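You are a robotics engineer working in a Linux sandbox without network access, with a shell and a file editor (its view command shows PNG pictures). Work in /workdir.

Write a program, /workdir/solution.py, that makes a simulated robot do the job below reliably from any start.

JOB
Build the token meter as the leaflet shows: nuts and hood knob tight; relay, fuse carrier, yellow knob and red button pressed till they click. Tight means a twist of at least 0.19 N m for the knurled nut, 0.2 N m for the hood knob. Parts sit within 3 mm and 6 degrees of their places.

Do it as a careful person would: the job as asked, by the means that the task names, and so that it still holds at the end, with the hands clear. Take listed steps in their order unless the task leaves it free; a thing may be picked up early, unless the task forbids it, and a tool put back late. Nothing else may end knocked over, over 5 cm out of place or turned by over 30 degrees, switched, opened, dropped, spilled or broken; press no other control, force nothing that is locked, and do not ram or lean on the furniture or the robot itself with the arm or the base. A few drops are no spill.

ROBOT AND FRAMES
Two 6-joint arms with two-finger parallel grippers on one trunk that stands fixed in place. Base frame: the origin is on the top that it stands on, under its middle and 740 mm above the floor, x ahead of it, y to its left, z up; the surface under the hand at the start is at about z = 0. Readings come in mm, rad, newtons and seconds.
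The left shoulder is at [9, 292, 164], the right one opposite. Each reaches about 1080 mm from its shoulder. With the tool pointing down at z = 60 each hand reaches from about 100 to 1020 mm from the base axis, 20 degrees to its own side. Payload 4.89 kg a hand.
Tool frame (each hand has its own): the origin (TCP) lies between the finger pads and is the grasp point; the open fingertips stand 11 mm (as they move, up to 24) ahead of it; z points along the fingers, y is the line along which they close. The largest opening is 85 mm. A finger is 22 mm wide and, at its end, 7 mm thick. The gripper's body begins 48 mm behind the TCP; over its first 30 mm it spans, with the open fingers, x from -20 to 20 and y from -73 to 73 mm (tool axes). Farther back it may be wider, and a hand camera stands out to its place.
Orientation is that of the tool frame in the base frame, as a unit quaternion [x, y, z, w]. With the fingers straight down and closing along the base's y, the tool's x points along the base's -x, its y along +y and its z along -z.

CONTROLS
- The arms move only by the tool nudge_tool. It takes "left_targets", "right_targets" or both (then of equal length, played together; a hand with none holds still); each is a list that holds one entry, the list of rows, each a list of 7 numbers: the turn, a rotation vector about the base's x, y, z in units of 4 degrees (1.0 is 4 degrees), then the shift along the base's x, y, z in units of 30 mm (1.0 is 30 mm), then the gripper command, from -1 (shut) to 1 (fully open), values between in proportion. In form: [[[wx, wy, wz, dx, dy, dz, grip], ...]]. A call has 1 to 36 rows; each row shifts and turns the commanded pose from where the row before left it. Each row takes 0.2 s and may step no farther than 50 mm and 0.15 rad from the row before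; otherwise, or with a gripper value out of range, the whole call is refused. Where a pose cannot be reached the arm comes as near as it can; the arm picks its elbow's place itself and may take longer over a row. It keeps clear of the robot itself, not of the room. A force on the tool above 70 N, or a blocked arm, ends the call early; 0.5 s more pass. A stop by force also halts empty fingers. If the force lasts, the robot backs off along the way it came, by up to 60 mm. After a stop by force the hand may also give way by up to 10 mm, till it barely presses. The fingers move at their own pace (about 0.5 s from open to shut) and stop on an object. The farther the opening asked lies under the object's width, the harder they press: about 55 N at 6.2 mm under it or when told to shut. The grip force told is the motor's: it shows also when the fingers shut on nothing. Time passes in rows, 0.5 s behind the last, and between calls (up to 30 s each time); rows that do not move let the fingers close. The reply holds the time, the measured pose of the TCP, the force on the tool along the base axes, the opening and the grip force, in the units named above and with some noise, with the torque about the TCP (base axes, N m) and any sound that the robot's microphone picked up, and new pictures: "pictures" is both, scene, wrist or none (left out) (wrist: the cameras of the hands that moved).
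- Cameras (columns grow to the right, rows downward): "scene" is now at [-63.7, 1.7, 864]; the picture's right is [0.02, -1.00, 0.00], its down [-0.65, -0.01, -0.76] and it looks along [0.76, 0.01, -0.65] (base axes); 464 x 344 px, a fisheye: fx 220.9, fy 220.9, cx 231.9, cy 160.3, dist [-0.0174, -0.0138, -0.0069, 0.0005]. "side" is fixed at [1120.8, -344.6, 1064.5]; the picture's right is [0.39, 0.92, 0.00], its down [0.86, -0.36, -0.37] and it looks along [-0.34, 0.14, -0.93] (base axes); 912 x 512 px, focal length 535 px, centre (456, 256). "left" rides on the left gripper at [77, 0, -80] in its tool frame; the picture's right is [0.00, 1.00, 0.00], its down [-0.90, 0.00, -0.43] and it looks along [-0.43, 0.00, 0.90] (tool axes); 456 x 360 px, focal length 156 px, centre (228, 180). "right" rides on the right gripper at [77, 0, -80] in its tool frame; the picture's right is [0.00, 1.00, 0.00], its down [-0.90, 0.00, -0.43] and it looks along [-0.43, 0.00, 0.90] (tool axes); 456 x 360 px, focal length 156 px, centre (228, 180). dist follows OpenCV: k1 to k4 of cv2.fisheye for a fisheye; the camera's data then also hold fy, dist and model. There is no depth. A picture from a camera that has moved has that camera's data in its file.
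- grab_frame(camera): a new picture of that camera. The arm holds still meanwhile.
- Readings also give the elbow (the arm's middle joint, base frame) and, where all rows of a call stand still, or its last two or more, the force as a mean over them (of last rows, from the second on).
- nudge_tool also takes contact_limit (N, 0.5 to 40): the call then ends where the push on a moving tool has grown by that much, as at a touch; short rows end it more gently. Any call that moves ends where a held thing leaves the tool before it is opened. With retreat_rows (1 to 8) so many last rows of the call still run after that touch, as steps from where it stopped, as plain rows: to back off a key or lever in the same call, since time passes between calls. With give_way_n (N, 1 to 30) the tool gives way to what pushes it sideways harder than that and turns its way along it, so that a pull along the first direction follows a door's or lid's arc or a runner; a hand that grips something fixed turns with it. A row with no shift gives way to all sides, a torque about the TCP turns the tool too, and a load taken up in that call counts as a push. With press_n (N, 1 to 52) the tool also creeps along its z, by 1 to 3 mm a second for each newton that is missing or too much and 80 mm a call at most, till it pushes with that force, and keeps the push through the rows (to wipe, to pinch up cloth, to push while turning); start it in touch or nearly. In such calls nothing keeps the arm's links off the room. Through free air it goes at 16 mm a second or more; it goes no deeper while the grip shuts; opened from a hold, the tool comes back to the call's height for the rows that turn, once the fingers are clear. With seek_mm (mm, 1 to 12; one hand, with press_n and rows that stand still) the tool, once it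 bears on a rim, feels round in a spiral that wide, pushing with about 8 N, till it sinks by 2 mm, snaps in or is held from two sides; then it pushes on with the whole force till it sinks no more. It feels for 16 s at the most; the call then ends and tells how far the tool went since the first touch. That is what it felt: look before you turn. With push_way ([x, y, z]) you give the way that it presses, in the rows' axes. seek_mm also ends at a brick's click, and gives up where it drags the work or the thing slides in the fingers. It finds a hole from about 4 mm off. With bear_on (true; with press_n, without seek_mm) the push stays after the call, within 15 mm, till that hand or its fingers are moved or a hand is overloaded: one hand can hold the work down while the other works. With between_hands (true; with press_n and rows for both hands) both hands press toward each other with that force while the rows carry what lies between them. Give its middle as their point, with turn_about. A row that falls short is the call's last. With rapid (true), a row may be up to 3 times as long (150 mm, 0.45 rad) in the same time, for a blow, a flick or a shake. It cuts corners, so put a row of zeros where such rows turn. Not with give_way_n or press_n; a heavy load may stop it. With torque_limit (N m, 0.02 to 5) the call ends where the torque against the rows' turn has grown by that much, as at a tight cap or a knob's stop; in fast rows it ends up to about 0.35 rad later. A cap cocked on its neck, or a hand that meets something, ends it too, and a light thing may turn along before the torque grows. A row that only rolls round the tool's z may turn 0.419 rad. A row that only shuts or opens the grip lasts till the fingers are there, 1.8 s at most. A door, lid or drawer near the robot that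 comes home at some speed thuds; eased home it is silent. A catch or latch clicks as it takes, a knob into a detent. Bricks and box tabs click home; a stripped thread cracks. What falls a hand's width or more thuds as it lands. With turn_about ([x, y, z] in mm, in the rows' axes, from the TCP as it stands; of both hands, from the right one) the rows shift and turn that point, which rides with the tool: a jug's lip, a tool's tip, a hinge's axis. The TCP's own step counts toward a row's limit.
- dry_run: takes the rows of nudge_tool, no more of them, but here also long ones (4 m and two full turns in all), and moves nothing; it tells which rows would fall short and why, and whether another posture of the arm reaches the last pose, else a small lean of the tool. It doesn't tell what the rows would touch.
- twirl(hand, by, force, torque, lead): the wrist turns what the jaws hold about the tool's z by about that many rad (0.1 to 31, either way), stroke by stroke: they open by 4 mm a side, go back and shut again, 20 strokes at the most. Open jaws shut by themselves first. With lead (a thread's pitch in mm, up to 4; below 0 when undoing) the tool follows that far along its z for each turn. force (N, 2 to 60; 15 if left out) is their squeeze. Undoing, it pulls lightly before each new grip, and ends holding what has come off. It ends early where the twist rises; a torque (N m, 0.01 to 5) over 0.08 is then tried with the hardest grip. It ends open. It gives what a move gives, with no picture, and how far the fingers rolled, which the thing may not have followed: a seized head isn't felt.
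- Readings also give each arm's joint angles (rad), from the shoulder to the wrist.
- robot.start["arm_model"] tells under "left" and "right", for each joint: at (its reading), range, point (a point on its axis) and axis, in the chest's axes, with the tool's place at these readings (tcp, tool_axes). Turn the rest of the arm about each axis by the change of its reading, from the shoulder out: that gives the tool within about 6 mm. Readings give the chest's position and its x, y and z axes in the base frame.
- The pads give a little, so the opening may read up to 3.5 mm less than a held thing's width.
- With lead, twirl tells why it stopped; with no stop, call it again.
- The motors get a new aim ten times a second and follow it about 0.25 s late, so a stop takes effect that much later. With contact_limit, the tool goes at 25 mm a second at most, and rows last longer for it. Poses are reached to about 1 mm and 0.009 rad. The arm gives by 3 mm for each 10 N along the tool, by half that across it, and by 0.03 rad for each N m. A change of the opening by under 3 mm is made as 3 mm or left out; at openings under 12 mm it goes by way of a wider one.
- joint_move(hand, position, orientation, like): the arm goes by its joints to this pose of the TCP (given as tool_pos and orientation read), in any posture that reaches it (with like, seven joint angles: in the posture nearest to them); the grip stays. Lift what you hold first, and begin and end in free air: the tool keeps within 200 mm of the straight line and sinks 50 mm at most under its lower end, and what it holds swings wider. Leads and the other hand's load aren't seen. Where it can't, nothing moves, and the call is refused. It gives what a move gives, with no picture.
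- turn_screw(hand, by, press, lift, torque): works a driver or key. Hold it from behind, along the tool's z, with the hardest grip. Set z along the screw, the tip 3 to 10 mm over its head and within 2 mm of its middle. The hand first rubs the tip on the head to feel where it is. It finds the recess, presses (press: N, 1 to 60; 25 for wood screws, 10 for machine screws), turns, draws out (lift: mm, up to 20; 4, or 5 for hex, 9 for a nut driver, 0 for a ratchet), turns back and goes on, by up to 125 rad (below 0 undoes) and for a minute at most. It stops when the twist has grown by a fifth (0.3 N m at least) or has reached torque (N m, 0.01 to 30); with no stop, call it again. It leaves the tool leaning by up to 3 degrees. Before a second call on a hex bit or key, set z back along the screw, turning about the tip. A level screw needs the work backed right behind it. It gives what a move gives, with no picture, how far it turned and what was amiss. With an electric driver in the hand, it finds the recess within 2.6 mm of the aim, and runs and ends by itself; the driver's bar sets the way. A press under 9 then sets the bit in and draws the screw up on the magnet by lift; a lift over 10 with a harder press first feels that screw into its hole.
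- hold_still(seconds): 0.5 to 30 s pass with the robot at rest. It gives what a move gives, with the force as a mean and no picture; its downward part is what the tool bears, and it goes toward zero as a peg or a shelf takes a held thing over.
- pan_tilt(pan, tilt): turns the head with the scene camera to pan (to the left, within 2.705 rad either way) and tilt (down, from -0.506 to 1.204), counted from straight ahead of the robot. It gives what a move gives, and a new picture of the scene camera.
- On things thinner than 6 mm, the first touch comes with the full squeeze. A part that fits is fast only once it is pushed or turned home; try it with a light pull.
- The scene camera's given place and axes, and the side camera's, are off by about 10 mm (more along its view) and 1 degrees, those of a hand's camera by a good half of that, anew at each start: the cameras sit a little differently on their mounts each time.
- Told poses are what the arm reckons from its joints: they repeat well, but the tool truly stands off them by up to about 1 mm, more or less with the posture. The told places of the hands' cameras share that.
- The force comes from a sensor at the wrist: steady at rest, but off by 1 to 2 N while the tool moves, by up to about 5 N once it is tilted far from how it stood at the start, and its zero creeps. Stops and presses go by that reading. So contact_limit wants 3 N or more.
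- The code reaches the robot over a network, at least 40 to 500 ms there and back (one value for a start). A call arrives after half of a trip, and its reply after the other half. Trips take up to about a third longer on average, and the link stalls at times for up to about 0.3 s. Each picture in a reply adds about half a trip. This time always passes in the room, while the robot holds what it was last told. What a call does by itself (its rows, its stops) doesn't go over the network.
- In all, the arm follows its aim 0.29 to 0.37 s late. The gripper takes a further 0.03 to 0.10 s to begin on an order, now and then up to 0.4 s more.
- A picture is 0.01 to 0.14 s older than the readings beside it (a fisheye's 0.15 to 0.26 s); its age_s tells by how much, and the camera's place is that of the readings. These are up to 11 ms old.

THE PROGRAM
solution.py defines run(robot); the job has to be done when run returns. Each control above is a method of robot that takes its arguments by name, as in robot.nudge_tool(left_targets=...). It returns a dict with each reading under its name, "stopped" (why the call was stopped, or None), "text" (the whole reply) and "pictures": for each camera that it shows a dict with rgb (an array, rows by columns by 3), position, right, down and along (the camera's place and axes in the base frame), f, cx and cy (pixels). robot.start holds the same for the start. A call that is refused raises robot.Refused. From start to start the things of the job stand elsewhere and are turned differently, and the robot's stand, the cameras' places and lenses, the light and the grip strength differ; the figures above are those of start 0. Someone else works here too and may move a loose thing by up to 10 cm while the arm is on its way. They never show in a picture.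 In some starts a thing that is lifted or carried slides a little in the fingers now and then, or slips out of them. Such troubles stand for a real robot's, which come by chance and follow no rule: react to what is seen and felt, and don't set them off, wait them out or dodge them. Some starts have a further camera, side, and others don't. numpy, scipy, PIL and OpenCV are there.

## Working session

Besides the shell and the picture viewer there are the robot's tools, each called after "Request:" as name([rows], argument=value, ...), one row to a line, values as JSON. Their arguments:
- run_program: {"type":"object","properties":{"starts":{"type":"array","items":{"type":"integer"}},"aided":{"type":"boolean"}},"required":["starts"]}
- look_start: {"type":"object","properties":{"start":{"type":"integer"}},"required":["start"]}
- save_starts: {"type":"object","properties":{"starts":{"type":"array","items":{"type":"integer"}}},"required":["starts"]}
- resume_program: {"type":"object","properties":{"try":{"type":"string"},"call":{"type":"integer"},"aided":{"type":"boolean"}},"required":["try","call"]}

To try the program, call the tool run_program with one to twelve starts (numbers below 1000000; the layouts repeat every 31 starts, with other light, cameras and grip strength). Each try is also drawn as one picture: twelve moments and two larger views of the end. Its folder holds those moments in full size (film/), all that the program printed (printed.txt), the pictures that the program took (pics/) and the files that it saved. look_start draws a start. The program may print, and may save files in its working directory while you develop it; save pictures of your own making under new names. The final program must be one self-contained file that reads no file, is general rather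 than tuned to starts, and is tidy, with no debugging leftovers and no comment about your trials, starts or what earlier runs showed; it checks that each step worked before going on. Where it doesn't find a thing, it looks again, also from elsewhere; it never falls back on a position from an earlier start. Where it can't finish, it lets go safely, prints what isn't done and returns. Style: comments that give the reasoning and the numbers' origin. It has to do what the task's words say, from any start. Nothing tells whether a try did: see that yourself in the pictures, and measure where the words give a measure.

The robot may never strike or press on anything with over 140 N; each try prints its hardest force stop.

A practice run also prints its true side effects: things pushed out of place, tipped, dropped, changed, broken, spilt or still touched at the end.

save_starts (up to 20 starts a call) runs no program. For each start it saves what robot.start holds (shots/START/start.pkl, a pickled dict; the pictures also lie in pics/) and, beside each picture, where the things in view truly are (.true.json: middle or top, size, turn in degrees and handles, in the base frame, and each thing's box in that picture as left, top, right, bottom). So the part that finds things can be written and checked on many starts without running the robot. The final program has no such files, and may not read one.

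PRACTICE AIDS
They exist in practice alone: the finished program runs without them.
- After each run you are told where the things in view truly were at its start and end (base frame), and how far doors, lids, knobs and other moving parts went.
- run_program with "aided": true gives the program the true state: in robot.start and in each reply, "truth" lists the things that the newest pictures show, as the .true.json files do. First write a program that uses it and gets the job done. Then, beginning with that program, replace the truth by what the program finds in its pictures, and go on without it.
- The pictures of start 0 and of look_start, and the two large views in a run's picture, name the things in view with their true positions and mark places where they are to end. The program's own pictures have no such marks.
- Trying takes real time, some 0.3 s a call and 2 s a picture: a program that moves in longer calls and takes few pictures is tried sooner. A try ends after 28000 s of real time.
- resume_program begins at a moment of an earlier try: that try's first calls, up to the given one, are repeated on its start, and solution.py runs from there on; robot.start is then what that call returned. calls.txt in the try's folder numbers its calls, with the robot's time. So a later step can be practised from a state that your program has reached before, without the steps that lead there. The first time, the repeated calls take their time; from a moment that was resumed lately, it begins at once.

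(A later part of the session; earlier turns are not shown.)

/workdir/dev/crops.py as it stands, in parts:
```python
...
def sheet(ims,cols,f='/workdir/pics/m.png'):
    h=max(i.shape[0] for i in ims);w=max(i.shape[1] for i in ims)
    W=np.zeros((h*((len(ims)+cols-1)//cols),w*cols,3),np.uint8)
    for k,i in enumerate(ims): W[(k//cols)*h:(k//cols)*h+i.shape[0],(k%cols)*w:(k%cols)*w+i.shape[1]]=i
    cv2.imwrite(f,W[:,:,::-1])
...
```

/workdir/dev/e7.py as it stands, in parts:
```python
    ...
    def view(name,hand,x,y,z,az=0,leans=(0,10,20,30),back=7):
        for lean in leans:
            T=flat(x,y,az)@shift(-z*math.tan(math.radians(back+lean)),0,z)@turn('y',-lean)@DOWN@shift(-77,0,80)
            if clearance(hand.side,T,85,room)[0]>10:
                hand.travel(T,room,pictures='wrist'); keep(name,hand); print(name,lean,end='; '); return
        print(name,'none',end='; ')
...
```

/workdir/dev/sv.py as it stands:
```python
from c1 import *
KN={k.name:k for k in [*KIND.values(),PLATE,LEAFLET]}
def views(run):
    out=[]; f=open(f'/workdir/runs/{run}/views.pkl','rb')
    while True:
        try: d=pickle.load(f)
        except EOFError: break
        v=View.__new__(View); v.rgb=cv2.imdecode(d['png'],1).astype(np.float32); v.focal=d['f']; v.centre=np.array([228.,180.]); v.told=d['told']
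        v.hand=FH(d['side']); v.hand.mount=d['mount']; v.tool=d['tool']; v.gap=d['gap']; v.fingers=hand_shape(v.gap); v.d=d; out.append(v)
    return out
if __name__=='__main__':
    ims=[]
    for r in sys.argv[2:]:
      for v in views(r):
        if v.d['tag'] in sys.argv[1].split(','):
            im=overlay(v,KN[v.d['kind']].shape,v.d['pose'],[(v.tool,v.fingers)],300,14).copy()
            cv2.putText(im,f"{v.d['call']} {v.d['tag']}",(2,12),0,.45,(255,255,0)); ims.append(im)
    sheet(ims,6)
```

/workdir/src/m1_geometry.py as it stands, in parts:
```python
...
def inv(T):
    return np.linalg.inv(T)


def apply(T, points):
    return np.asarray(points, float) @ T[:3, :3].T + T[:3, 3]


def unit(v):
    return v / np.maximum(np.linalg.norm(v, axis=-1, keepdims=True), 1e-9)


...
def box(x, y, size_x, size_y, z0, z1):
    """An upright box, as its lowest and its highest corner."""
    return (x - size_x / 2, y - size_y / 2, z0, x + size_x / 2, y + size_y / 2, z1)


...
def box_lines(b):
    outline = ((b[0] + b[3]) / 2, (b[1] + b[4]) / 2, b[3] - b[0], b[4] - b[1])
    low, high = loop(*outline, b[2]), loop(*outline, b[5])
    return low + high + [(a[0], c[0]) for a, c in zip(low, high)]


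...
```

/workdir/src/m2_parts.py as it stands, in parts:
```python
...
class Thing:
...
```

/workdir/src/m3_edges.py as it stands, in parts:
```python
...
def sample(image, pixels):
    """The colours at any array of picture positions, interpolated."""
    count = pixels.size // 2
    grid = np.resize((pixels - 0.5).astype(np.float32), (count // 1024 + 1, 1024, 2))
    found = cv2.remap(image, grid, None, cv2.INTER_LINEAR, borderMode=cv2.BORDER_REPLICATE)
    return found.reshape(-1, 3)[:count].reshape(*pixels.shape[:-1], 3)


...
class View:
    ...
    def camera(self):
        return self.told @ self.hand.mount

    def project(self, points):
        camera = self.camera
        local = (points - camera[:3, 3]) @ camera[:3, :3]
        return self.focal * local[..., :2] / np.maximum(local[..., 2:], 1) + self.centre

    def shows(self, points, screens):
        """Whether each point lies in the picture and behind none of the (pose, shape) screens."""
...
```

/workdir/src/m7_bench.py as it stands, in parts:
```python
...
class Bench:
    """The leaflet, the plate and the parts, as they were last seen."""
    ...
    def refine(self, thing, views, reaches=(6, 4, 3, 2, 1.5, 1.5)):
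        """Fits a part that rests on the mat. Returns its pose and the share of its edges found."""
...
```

Request:
run_program(starts=[0,1,5,8,10])

```text
start 0: the program ran to its end; ended at 73 s after 14 calls; force stops 0; side effects: none; picture: runs/018_start0/film.png
truly, at the start (base frame, mm): timer board middle [723.0, -383.0, 13.0], turned 101.0 degrees; transformer middle [847.0, -331.0, 16.0], turned 103.0 degrees; token track middle [899.0, -547.0, 12.0], turned 51.0 degrees; gauge rail middle [930.0, -172.0, 6.0], turned -4.0 degrees; round magnet middle [943.0, -371.0, 9.0], turned 0.0 degrees; track cover middle [970.0, -89.0, 9.0], turned 89.0 degrees; cash cup middle [717.0, -526.0, 20.0], turned -177.0 degrees; meter hood middle [830.0, 85.0, 41.0], turned -3.0 degrees; relay middle [913.0, -449.0, 10.0], turned -85.0 degrees; fuse carrier middle [831.0, -405.0, 6.0], turned -115.0 degrees; knurled nut middle [665.0, -10.0, 8.0], turned -143.0 degrees; knurled nut middle [632.0, -134.0, 8.0], turned 57.0 degrees; hood knob middle [828.0, 209.0, 9.0], turned 165.0 degrees; minutes knob middle [601.0, -546.0, 9.0], turned 175.0 degrees; return button middle [742.0, 229.0, 9.0], turned -81.0 degrees; meter leaflet middle [486.0, -231.0, 133.0], turned 86.0 degrees
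truly, at the end (base frame, mm): timer board middle [723.0, -383.0, 13.0], turned 101.0 degrees; transformer middle [847.0, -331.0, 16.0], turned 103.0 degrees; token track middle [899.0, -547.0, 12.0], turned 51.0 degrees; gauge rail middle [930.0, -172.0, 6.0], turned -4.0 degrees; round magnet middle [943.0, -371.0, 9.0], turned 0.0 degrees; track cover middle [970.0, -89.0, 9.0], turned 89.0 degrees; cash cup middle [717.0, -526.0, 20.0], turned -177.0 degrees; meter hood middle [830.0, 85.0, 41.0], turned -3.0 degrees; relay middle [913.0, -449.0, 10.0], turned -85.0 degrees; fuse carrier middle [831.0, -405.0, 6.0], turned -115.0 degrees; knurled nut middle [665.0, -10.0, 8.0], turned -143.0 degrees; knurled nut middle [632.0, -134.0, 8.0], turned 57.0 degrees; hood knob middle [828.0, 209.0, 9.0], turned 165.0 degrees; minutes knob middle [601.0, -546.0, 9.0], turned 175.0 degrees; return button middle [742.0, 229.0, 9.0], turned -81.0 degrees; meter back plate middle [785.0, -150.0, 42.0], turned 90.0 degrees

start 1: the program ran to its end; ended at 64 s after 13 calls; force stops 0; side effects: none; picture: runs/018_start1/film.png
truly, at the start (base frame, mm): timer board middle [600.0, -607.0, 13.0], turned -33.0 degrees; transformer middle [735.0, -441.0, 16.0], turned -1.0 degrees; token track middle [952.0, -261.0, 12.0], turned -56.0 degrees; gauge rail middle [803.0, -448.0, 6.0], turned 98.0 degrees; round magnet middle [642.0, -170.0, 9.0], turned 35.0 degrees; track cover middle [952.0, -164.0, 9.0], turned 172.0 degrees; cash cup middle [772.0, -705.0, 20.0], turned -115.0 degrees; meter hood middle [700.0, 128.0, 41.0], turned 42.0 degrees; relay middle [933.0, -518.0, 10.0], turned 160.0 degrees; fuse carrier middle [860.0, -530.0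, 6.0], turned -71.0 degrees; knurled nut middle [870.0, 177.0, 8.0], turned -179.0 degrees; knurled nut middle [891.0, 43.0, 8.0], turned -81.0 degrees; hood knob middle [913.0, -8.0, 9.0], turned 38.0 degrees; minutes knob middle [787.0, -581.0, 9.0], turned -49.0 degrees; return button middle [986.0, -99.0, 9.0], turned 167.0 degrees; meter leaflet middle [484.0, -291.0, 133.0], turned 81.0 degrees
truly, at the end (base frame, mm): timer board middle [600.0, -607.0, 13.0], turned -33.0 degrees; transformer middle [735.0, -441.0, 16.0], turned -1.0 degrees; token track middle [952.0, -261.0, 12.0], turned -56.0 degrees; gauge rail middle [803.0, -448.0, 6.0], turned 98.0 degrees; round magnet middle [642.0, -170.0, 9.0], turned 35.0 degrees; track cover middle [952.0, -164.0, 9.0], turned 172.0 degrees; cash cup middle [772.0, -705.0, 20.0], turned -115.0 degrees; meter hood middle [700.0, 128.0, 41.0], turned 42.0 degrees; relay middle [933.0, -518.0, 10.0], turned 160.0 degrees; fuse carrier middle [860.0, -530.0, 6.0], turned -71.0 degrees; knurled nut middle [870.0, 177.0, 8.0], turned -179.0 degrees; knurled nut middle [891.0, 43.0, 8.0], turned -81.0 degrees; hood knob middle [913.0, -8.0, 9.0], turned 38.0 degrees; minutes knob middle [787.0, -581.0, 9.0], turned -49.0 degrees; return button middle [986.0, -99.0, 9.0], turned 167.0 degrees; meter back plate middle [785.0, -250.0, 42.0], turned 90.0 degrees

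start 5: the program ran to its end; ended at 70 s after 14 calls; force stops 0; side effects: none; picture: runs/018_start5/film.png
truly, at the start (base frame, mm): timer board middle [692.0, -493.0, 13.0], turned 67.0 degrees; transformer middle [875.0, -503.0, 16.0], turned 163.0 degrees; token track middle [786.0, -480.0, 12.0], turned 101.0 degrees; gauge rail middle [924.0, -87.0, 6.0], turned -162.0 degrees; round magnet middle [923.0, -460.0, 9.0], turned -178.0 degrees; track cover middle [943.0, -297.0, 9.0], turned -11.0 degrees; cash cup middle [877.0, -616.0, 20.0], turned 129.0 degrees; meter hood middle [726.0, 26.0, 41.0], turned -101.0 degrees; relay middle [951.0, -505.0, 10.0], turned 80.0 degrees; fuse carrier middle [636.0, -314.0, 6.0], turned 33.0 degrees; knurled nut middle [640.0, -240.0, 8.0], turned 119.0 degrees; knurled nut middle [917.0, 14.0, 8.0], turned -44.0 degrees; hood knob middle [861.0, 43.0, 9.0], turned -147.0 degrees; minutes knob middle [670.0, -599.0, 9.0], turned -118.0 degrees; return button middle [969.0, -138.0, 9.0], turned -113.0 degrees; meter leaflet middle [490.0, -274.0, 133.0], turned 94.0 degrees
truly, at the end (base frame, mm): timer board middle [692.0, -493.0, 13.0], turned 67.0 degrees; transformer middle [875.0, -503.0, 16.0], turned 163.0 degrees; token track middle [786.0, -480.0, 12.0], turned 101.0 degrees; gauge rail middle [924.0, -87.0, 6.0], turned -162.0 degrees; round magnet middle [923.0, -460.0, 9.0], turned -178.0 degrees; track cover middle [943.0, -297.0, 9.0], turned -11.0 degrees; cash cup middle [877.0, -616.0, 20.0], turned 129.0 degrees; meter hood middle [726.0, 26.0, 41.0], turned -101.0 degrees; relay middle [951.0, -505.0, 10.0], turned 80.0 degrees; fuse carrier middle [636.0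, -314.0, 6.0], turned 33.0 degrees; knurled nut middle [640.0, -240.0, 8.0], turned 119.0 degrees; knurled nut middle [917.0, 14.0, 8.0], turned -44.0 degrees; hood knob middle [861.0, 43.0, 9.0], turned -147.0 degrees; minutes knob middle [670.0, -599.0, 9.0], turned -118.0 degrees; return button middle [969.0, -138.0, 9.0], turned -113.0 degrees; meter leaflet middle [490.0, -274.0, 133.0], turned 94.0 degrees

start 8: the program ran to its end; ended at 68 s after 14 calls; force stops 0; side effects: none; picture: runs/018_start8/film.png
truly, at the start (base frame, mm): timer board middle [603.0, -594.0, 13.0], turned -157.0 degrees; transformer middle [815.0, -710.0, 16.0], turned -85.0 degrees; token track middle [775.0, -512.0, 12.0], turned -158.0 degrees; gauge rail middle [890.0, -701.0, 6.0], turned 1.0 degrees; round magnet middle [925.0, -410.0, 9.0], turned -37.0 degrees; track cover middle [843.0, -82.0, 9.0], turned -178.0 degrees; cash cup middle [955.0, -516.0, 20.0], turned -113.0 degrees; meter hood middle [682.0, 75.0, 41.0], turned 180.0 degrees; relay middle [809.0, -408.0, 10.0], turned 179.0 degrees; fuse carrier middle [901.0, -601.0, 6.0], turned -137.0 degrees; knurled nut middle [947.0, -213.0, 8.0], turned -146.0 degrees; knurled nut middle [837.0, -11.0, 8.0], turned 155.0 degrees; hood knob middle [910.0, 65.0, 9.0], turned 138.0 degrees; minutes knob middle [632.0, -351.0, 9.0], turned -1.0 degrees; return button middle [886.0, 229.0, 9.0], turned -172.0 degrees; meter leaflet middle [473.0, -254.0, 133.0], turned 85.0 degrees
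truly, at the end (base frame, mm): timer board middle [603.0, -594.0, 13.0], turned -157.0 degrees; transformer middle [815.0, -710.0, 16.0], turned -85.0 degrees; token track middle [775.0, -512.0, 12.0], turned -158.0 degrees; gauge rail middle [890.0, -701.0, 6.0], turned 1.0 degrees; round magnet middle [925.0, -410.0, 9.0], turned -37.0 degrees; track cover middle [843.0, -82.0, 9.0], turned -178.0 degrees; cash cup middle [955.0, -516.0, 20.0], turned -113.0 degrees; meter hood middle [682.0, 75.0, 41.0], turned 180.0 degrees; relay middle [809.0, -408.0, 10.0], turned 179.0 degrees; fuse carrier middle [901.0, -601.0, 6.0], turned -137.0 degrees; knurled nut middle [947.0, -213.0, 8.0], turned -146.0 degrees; knurled nut middle [837.0, -11.0, 8.0], turned 155.0 degrees; hood knob middle [910.0, 65.0, 9.0], turned 138.0 degrees; minutes knob middle [632.0, -351.0, 9.0], turned -1.0 degrees; return button middle [886.0, 229.0, 9.0], turned -172.0 degrees; meter back plate middle [785.0, -250.0, 42.0], turned 90.0 degrees

start 10: the program ran to its end; ended at 63 s after 13 calls; force stops 0; side effects: none; picture: runs/018_start10/film.png
truly, at the start (base frame, mm): timer board middle [857.0, -577.0, 13.0], turned -132.0 degrees; transformer middle [758.0, -595.0, 16.0], turned -90.0 degrees; token track middle [900.0, -322.0, 12.0], turned -1.0 degrees; gauge rail middle [720.0, -340.0, 6.0], turned 13.0 degrees; round magnet middle [750.0, -454.0, 9.0], turned -48.0 degrees; track cover middle [952.0, -200.0, 9.0], turned -120.0 degrees; cash cup middle [893.0, -449.0, 20.0], turned -57.0 degrees; meter hood middle [620.0, 229.0, 41.0], turned -44.0 degrees; relay middle [775.0, -336.0, 10.0], turned -48.0 degrees; fuse carrier middle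 [666.0, -50.0, 6.0], turned 39.0 degrees; knurled nut middle [914.0, 30.0, 8.0], turned 100.0 degrees; knurled nut middle [844.0, 5.0, 8.0], turned -9.0 degrees; hood knob middle [796.0, 28.0, 9.0], turned -12.0 degrees; minutes knob middle [805.0, -412.0, 9.0], turned 74.0 degrees; return button middle [863.0, 107.0, 9.0], turned 40.0 degrees; meter leaflet middle [525.0, -208.0, 133.0], turned 88.0 degrees
truly, at the end (base frame, mm): timer board middle [857.0, -577.0, 13.0], turned -132.0 degrees; transformer middle [758.0, -595.0, 16.0], turned -90.0 degrees; token track middle [900.0, -322.0, 12.0], turned -1.0 degrees; gauge rail middle [720.0, -340.0, 6.0], turned 13.0 degrees; round magnet middle [750.0, -454.0, 9.0], turned -48.0 degrees; track cover middle [952.0, -200.0, 9.0], turned -120.0 degrees; cash cup middle [893.0, -449.0, 20.0], turned -57.0 degrees; meter hood middle [620.0, 229.0, 41.0], turned -44.0 degrees; relay middle [775.0, -336.0, 10.0], turned -48.0 degrees; fuse carrier middle [666.0, -50.0, 6.0], turned 39.0 degrees; knurled nut middle [914.0, 30.0, 8.0], turned 100.0 degrees; knurled nut middle [844.0, 5.0, 8.0], turned -9.0 degrees; hood knob middle [796.0, 28.0, 9.0], turned -12.0 degrees; minutes knob middle [805.0, -412.0, 9.0], turned 74.0 degrees; return button middle [863.0, 107.0, 9.0], turned 40.0 degrees; meter leaflet middle [525.0, -208.0, 133.0], turned 88.0 degrees
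```

```bash
cd /workdir/dev && cat > bv.py <<'E'
from sv import *
ims=[]
for s in (0,1,5,8,10):
    V=[v for v in views(f'018_start{s}')]
    for v in V[:4]:
        k=KN[v.d['kind']]; T=v.d['pose']; c=v.project(apply(T,(0,0,15))); 
        lo=np.clip(c-75,0,(456-150,360-150)).astype(int); im=cv2.resize(v.rgb[lo[1]:lo[1]+150,lo[0]:lo[0]+150].astype(np.uint8),None,fx=2.4,fy=2.4,interpolation=cv2.INTER_CUBIC)
        f=((v.project(apply(T,(0,0,-8)))-lo)*2.4).astype(int); cv2.circle(im,tuple(f.tolist()),3,(255,255,0),-1); ims.append(im)
sheet(ims,5)
E
python3 bv.py
```

```text
(no output)
```

View /workdir/pics/m.png

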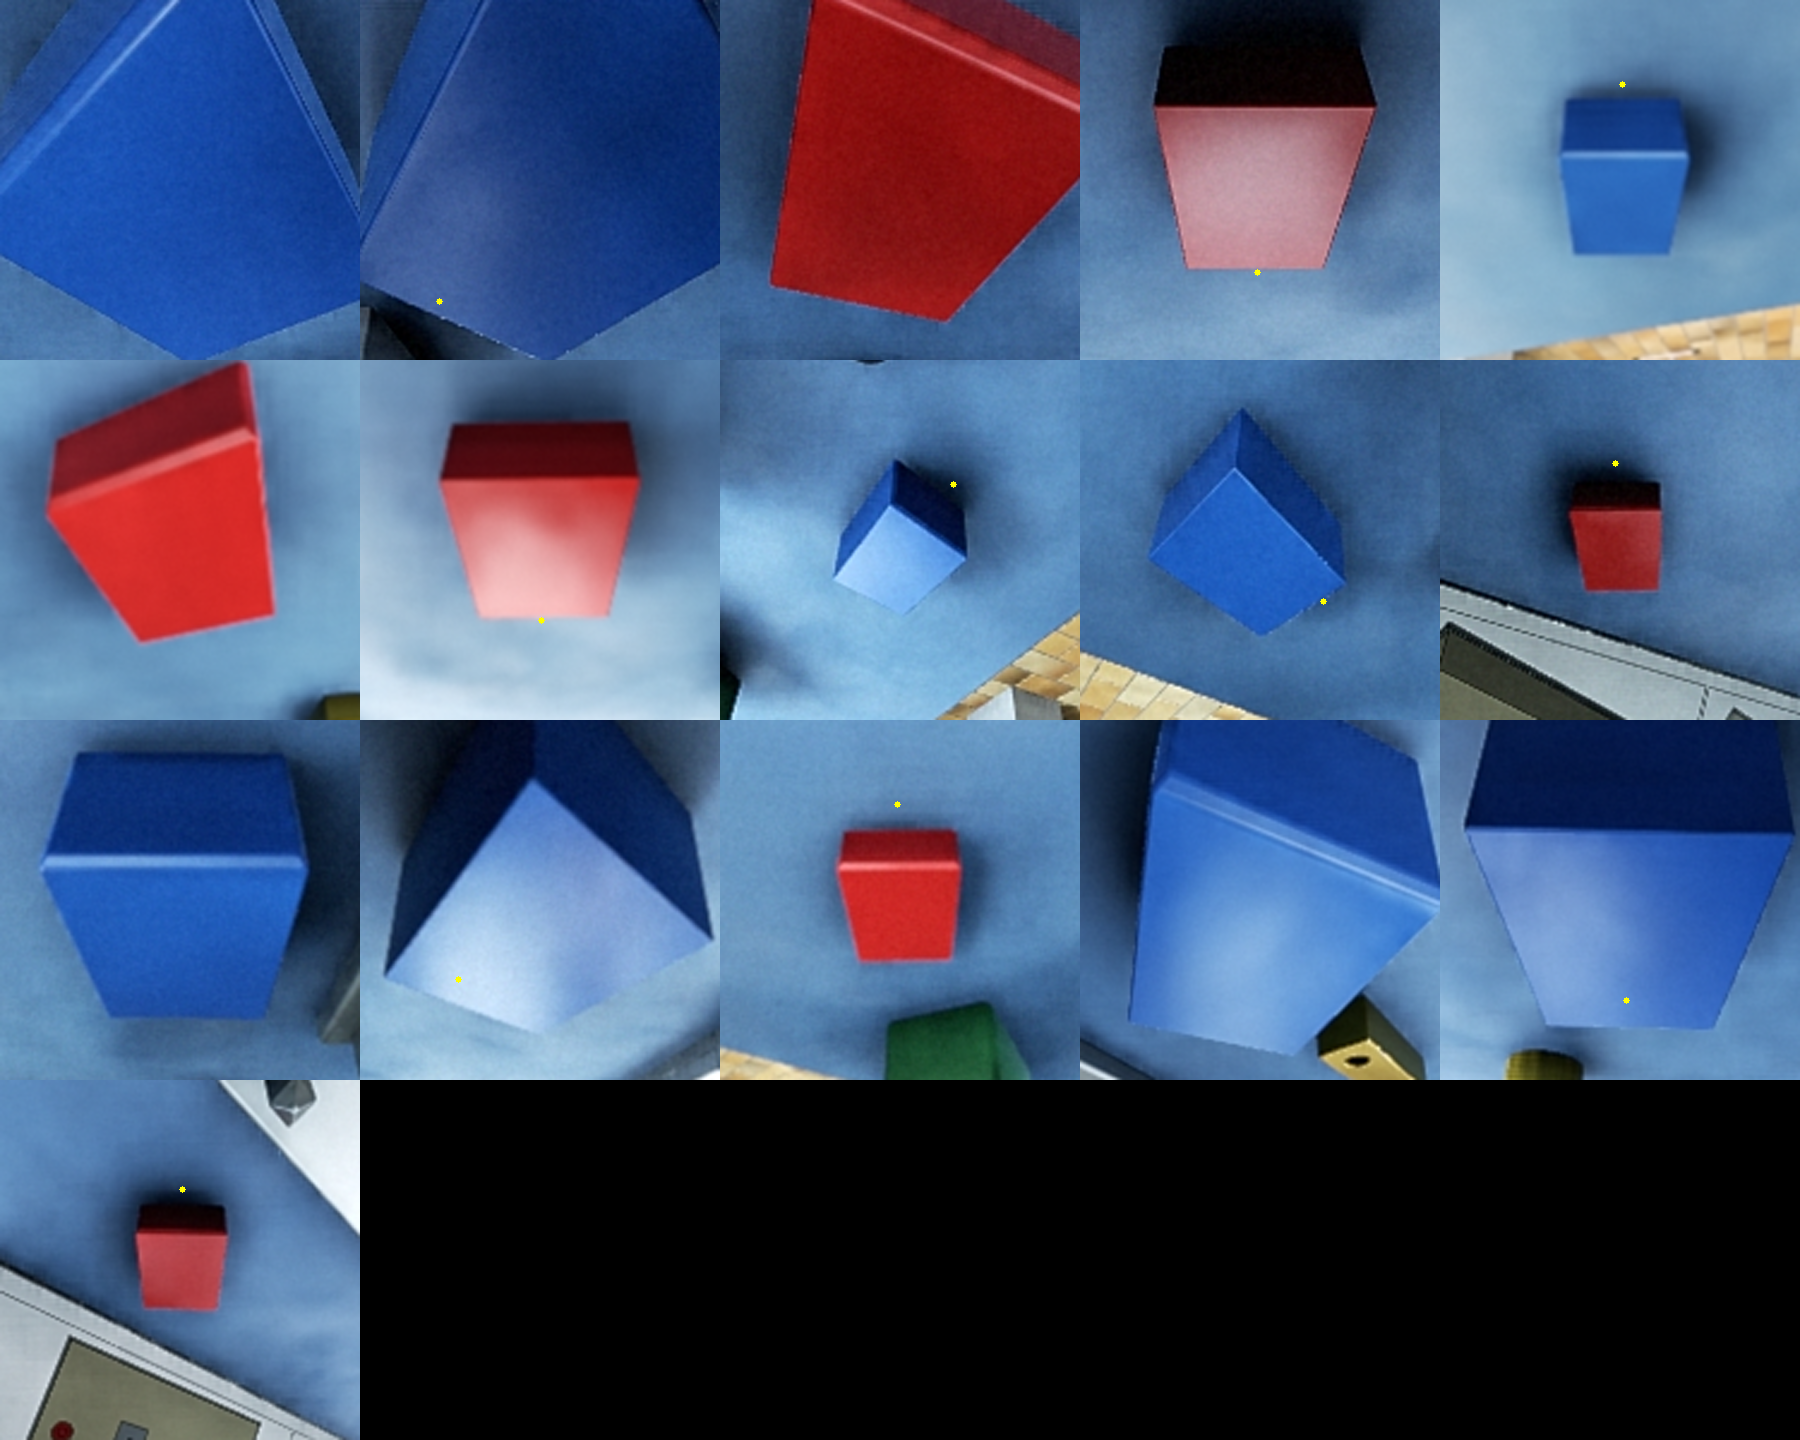

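```bash
cd /workdir/dev && cat > bv2.py <<'E'
from sv import *
def edge_width(view, a, b):
    """Over how many pixels the colour changes across the edge from a to b."""
    pixels = view.project(np.linspace(a, b, 40)[6:-6])
    normal = unit(pixels[-1] - pixels[0])[::-1] * (1, -1)
    reach = 2 + 1.8 * view.focal / np.linalg.norm(view.camera[:3, 3] - (a + b) / 2)
    profile = sample(view.rgb, pixels[:, None] + np.arange(-reach, reach, 0.5)[:, None] * normal).mean(0)
    slope = np.maximum(np.linalg.norm(profile[2:] - profile[:-2], axis=1) - 1, 0)
    return slope.sum() / 2 / max(slope.max(), 1), slope.max()
def creases(view,kind,T):
    x,y,z=kind.size; eye=apply(inv(T),view.camera[:3,3]); out=[]; ref=[]
    for a,b in np.array(box_lines(box(0,0,x,y,0,z)),float):
        mid=(a+b)/2; normals=np.diag(np.sign(mid-(0,0,z/2)))[a==b]; facing=normals@unit(eye-mid)
        A,B=apply(T,[a,b])
        if not view.shows(np.array([A*.8+B*.2,A*.2+B*.8]),[(view.tool,view.fingers)]).all(): continue
        if a[2]!=b[2]:
            if facing.max()>0.2 and min(A[2],B[2])+max(A[2],B[2])>5: ref.append(edge_width(view,A,B))
        elif facing.min()>0.2: out.append(('foot' if a[2]==0 else 'top',*edge_width(view,A,B),facing.min()))
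    return out,ref
b=Bench()
for r in sys.argv[1:]:
    for v in views(r):
        if v.d['kind'] not in('relay','fuse carrier') or v.d['tag'] not in('bevel','above'): continue
        k=KN[v.d['kind']]; T,q=b.refine(Thing(k,v.d['pose']),[v],(12,8,5,3,2,1.5)); out,ref=creases(v,k,T)
        ref=[w for w,m in ref if m>12]
        if out and ref: print(r[-2:],k.name[:4],'lying' if T[2,2]<.5 else 'stand',f'd{np.linalg.norm(v.camera[:3,3]-apply(T,(0,0,15))):.0f} q{q:.2f} ref',np.round(ref,1),*[f'{e} w{w:.1f} m{m:.0f} f{f:.1f} R{w/np.min(ref):.2f}' for e,w,m,f in out])
E
python3 bv2.py 018_start{0,1,5,8,10}; python3 bv2.py 016_start{1,2,4,8,9,11} | awk '{for(i=1;i<=NF;i++) if($i=="foot"||$i=="top") printf "%s%s:%s ",$i,$4,$(i+4)}'
```

```text
t0 fuse lying d43 q0.71 ref [2.5 3.3] foot w5.4 m52 f0.3 R2.16
t0 fuse lying d60 q0.66 ref [2.2 1.9] top w1.9 m125 f0.5 R0.97
t1 rela lying d97 q0.73 ref [3.6 2.6] foot w3.1 m66 f0.6 R1.19
t1 fuse lying d61 q0.73 ref [4.3 3.9] foot w4.9 m41 f0.5 R1.24
t1 fuse lying d63 q0.88 ref [3.6 3.6] top w3.3 m48 f0.6 R0.92
t5 rela lying d123 q0.75 ref [1.6 1.7] foot w2.4 m102 f0.5 R1.48 foot w2.7 m54 f0.3 R1.70
t5 rela lying d91 q0.78 ref [3.1 1.7] top w2.0 m31 f0.2 R1.20 top w2.0 m31 f0.2 R1.20
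t5 fuse lying d123 q0.65 ref [3.1 3.2] foot w2.2 m76 f0.6 R0.69
t8 rela lying d55 q0.50 ref [3.2 2.6] foot w4.3 m60 f0.6 R1.64
t8 rela lying d55 q0.65 ref [3.1] top w2.7 m73 f0.4 R0.87
t8 fuse lying d92 q0.89 ref [3.6 3.7] foot w3.9 m70 f0.6 R1.08
10 rela lying d52 q0.56 ref [2.3 2.2] foot w5.8 m38 f0.5 R2.66
10 rela lying d54 q0.76 ref [1.7 2. ] top w3.0 m49 f0.6 R1.77
10 fuse lying d120 q0.72 ref [3.2 2.8] foot w3.1 m62 f0.6 R1.08
footd164:R1.05 topd175:R1.03 topd173:R0.99 footd165:R1.15 topd174:R1.03 topd146:R0.65 topd172:R0.95 footd154:R0.95 topd164:R0.94 footd134:R0.77 topd160:R0.80 topd169:R1.00 footd136:R0.89 topd166:R0.95 footd151:R2.12 topd139:R0.87 topd162:R0.89 topd159:R1.04 footd172:R0.83 topd179:R0.75 
```

```bash
cd /workdir && ls && wc -l src/*.py dev/*.py
```

```text
build.py
dev
pics
runs
shots
solution.py
src
src_ctx3
start0
summ.py
    94 src/m1_geometry.py
   203 src/m2_parts.py
   118 src/m3_edges.py
   179 src/m4_planning.py
   189 src/m5_grasps.py
    87 src/m6_hand.py
   166 src/m6a_colour.py
    72 src/m7_bench.py
   170 src/m8_job.py
    53 dev/aided.py
    36 dev/ba.py
    42 dev/base.py
     9 dev/bv.py
    26 dev/bv2.py
    45 dev/c1.py
    23 dev/c2.py
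    20 dev/cam.py
    34 dev/col.py
    14 dev/col2.py
    24 dev/crops.py
    31 dev/d1.py
    14 dev/d2.py
    11 dev/d3.py
    10 dev/d4.py
    56 dev/dimfit.py
    14 dev/e1.py
    24 dev/e2.py
    66 dev/e3.py
    29 dev/e4.py
    58 dev/e5.py
    36 dev/e6.py
    25 dev/e7.py
    13 dev/e8.py
    19 dev/f_fing.py
    43 dev/f_parts.py
    24 dev/f_plate.py
    12 dev/f_plate2.py
    32 dev/hooks.py
    59 dev/kin.py
    22 dev/lib.py
    12 dev/mkstate.py
     8 dev/mkworld.py
    17 dev/mont.py
     1 dev/opt.py
    51 dev/pa.py
    25 dev/plates.py
    22 dev/r1.py
    12 dev/st.py
     1 dev/state.py
    22 dev/surv.py
    18 dev/sv.py
     6 dev/t1.py
    19 dev/t2.py
    25 dev/t3.py
     6 dev/truth.py
     5 dev/v1.py
   108 dev/vis0.py
    19 dev/x1.py
  2579 total
```

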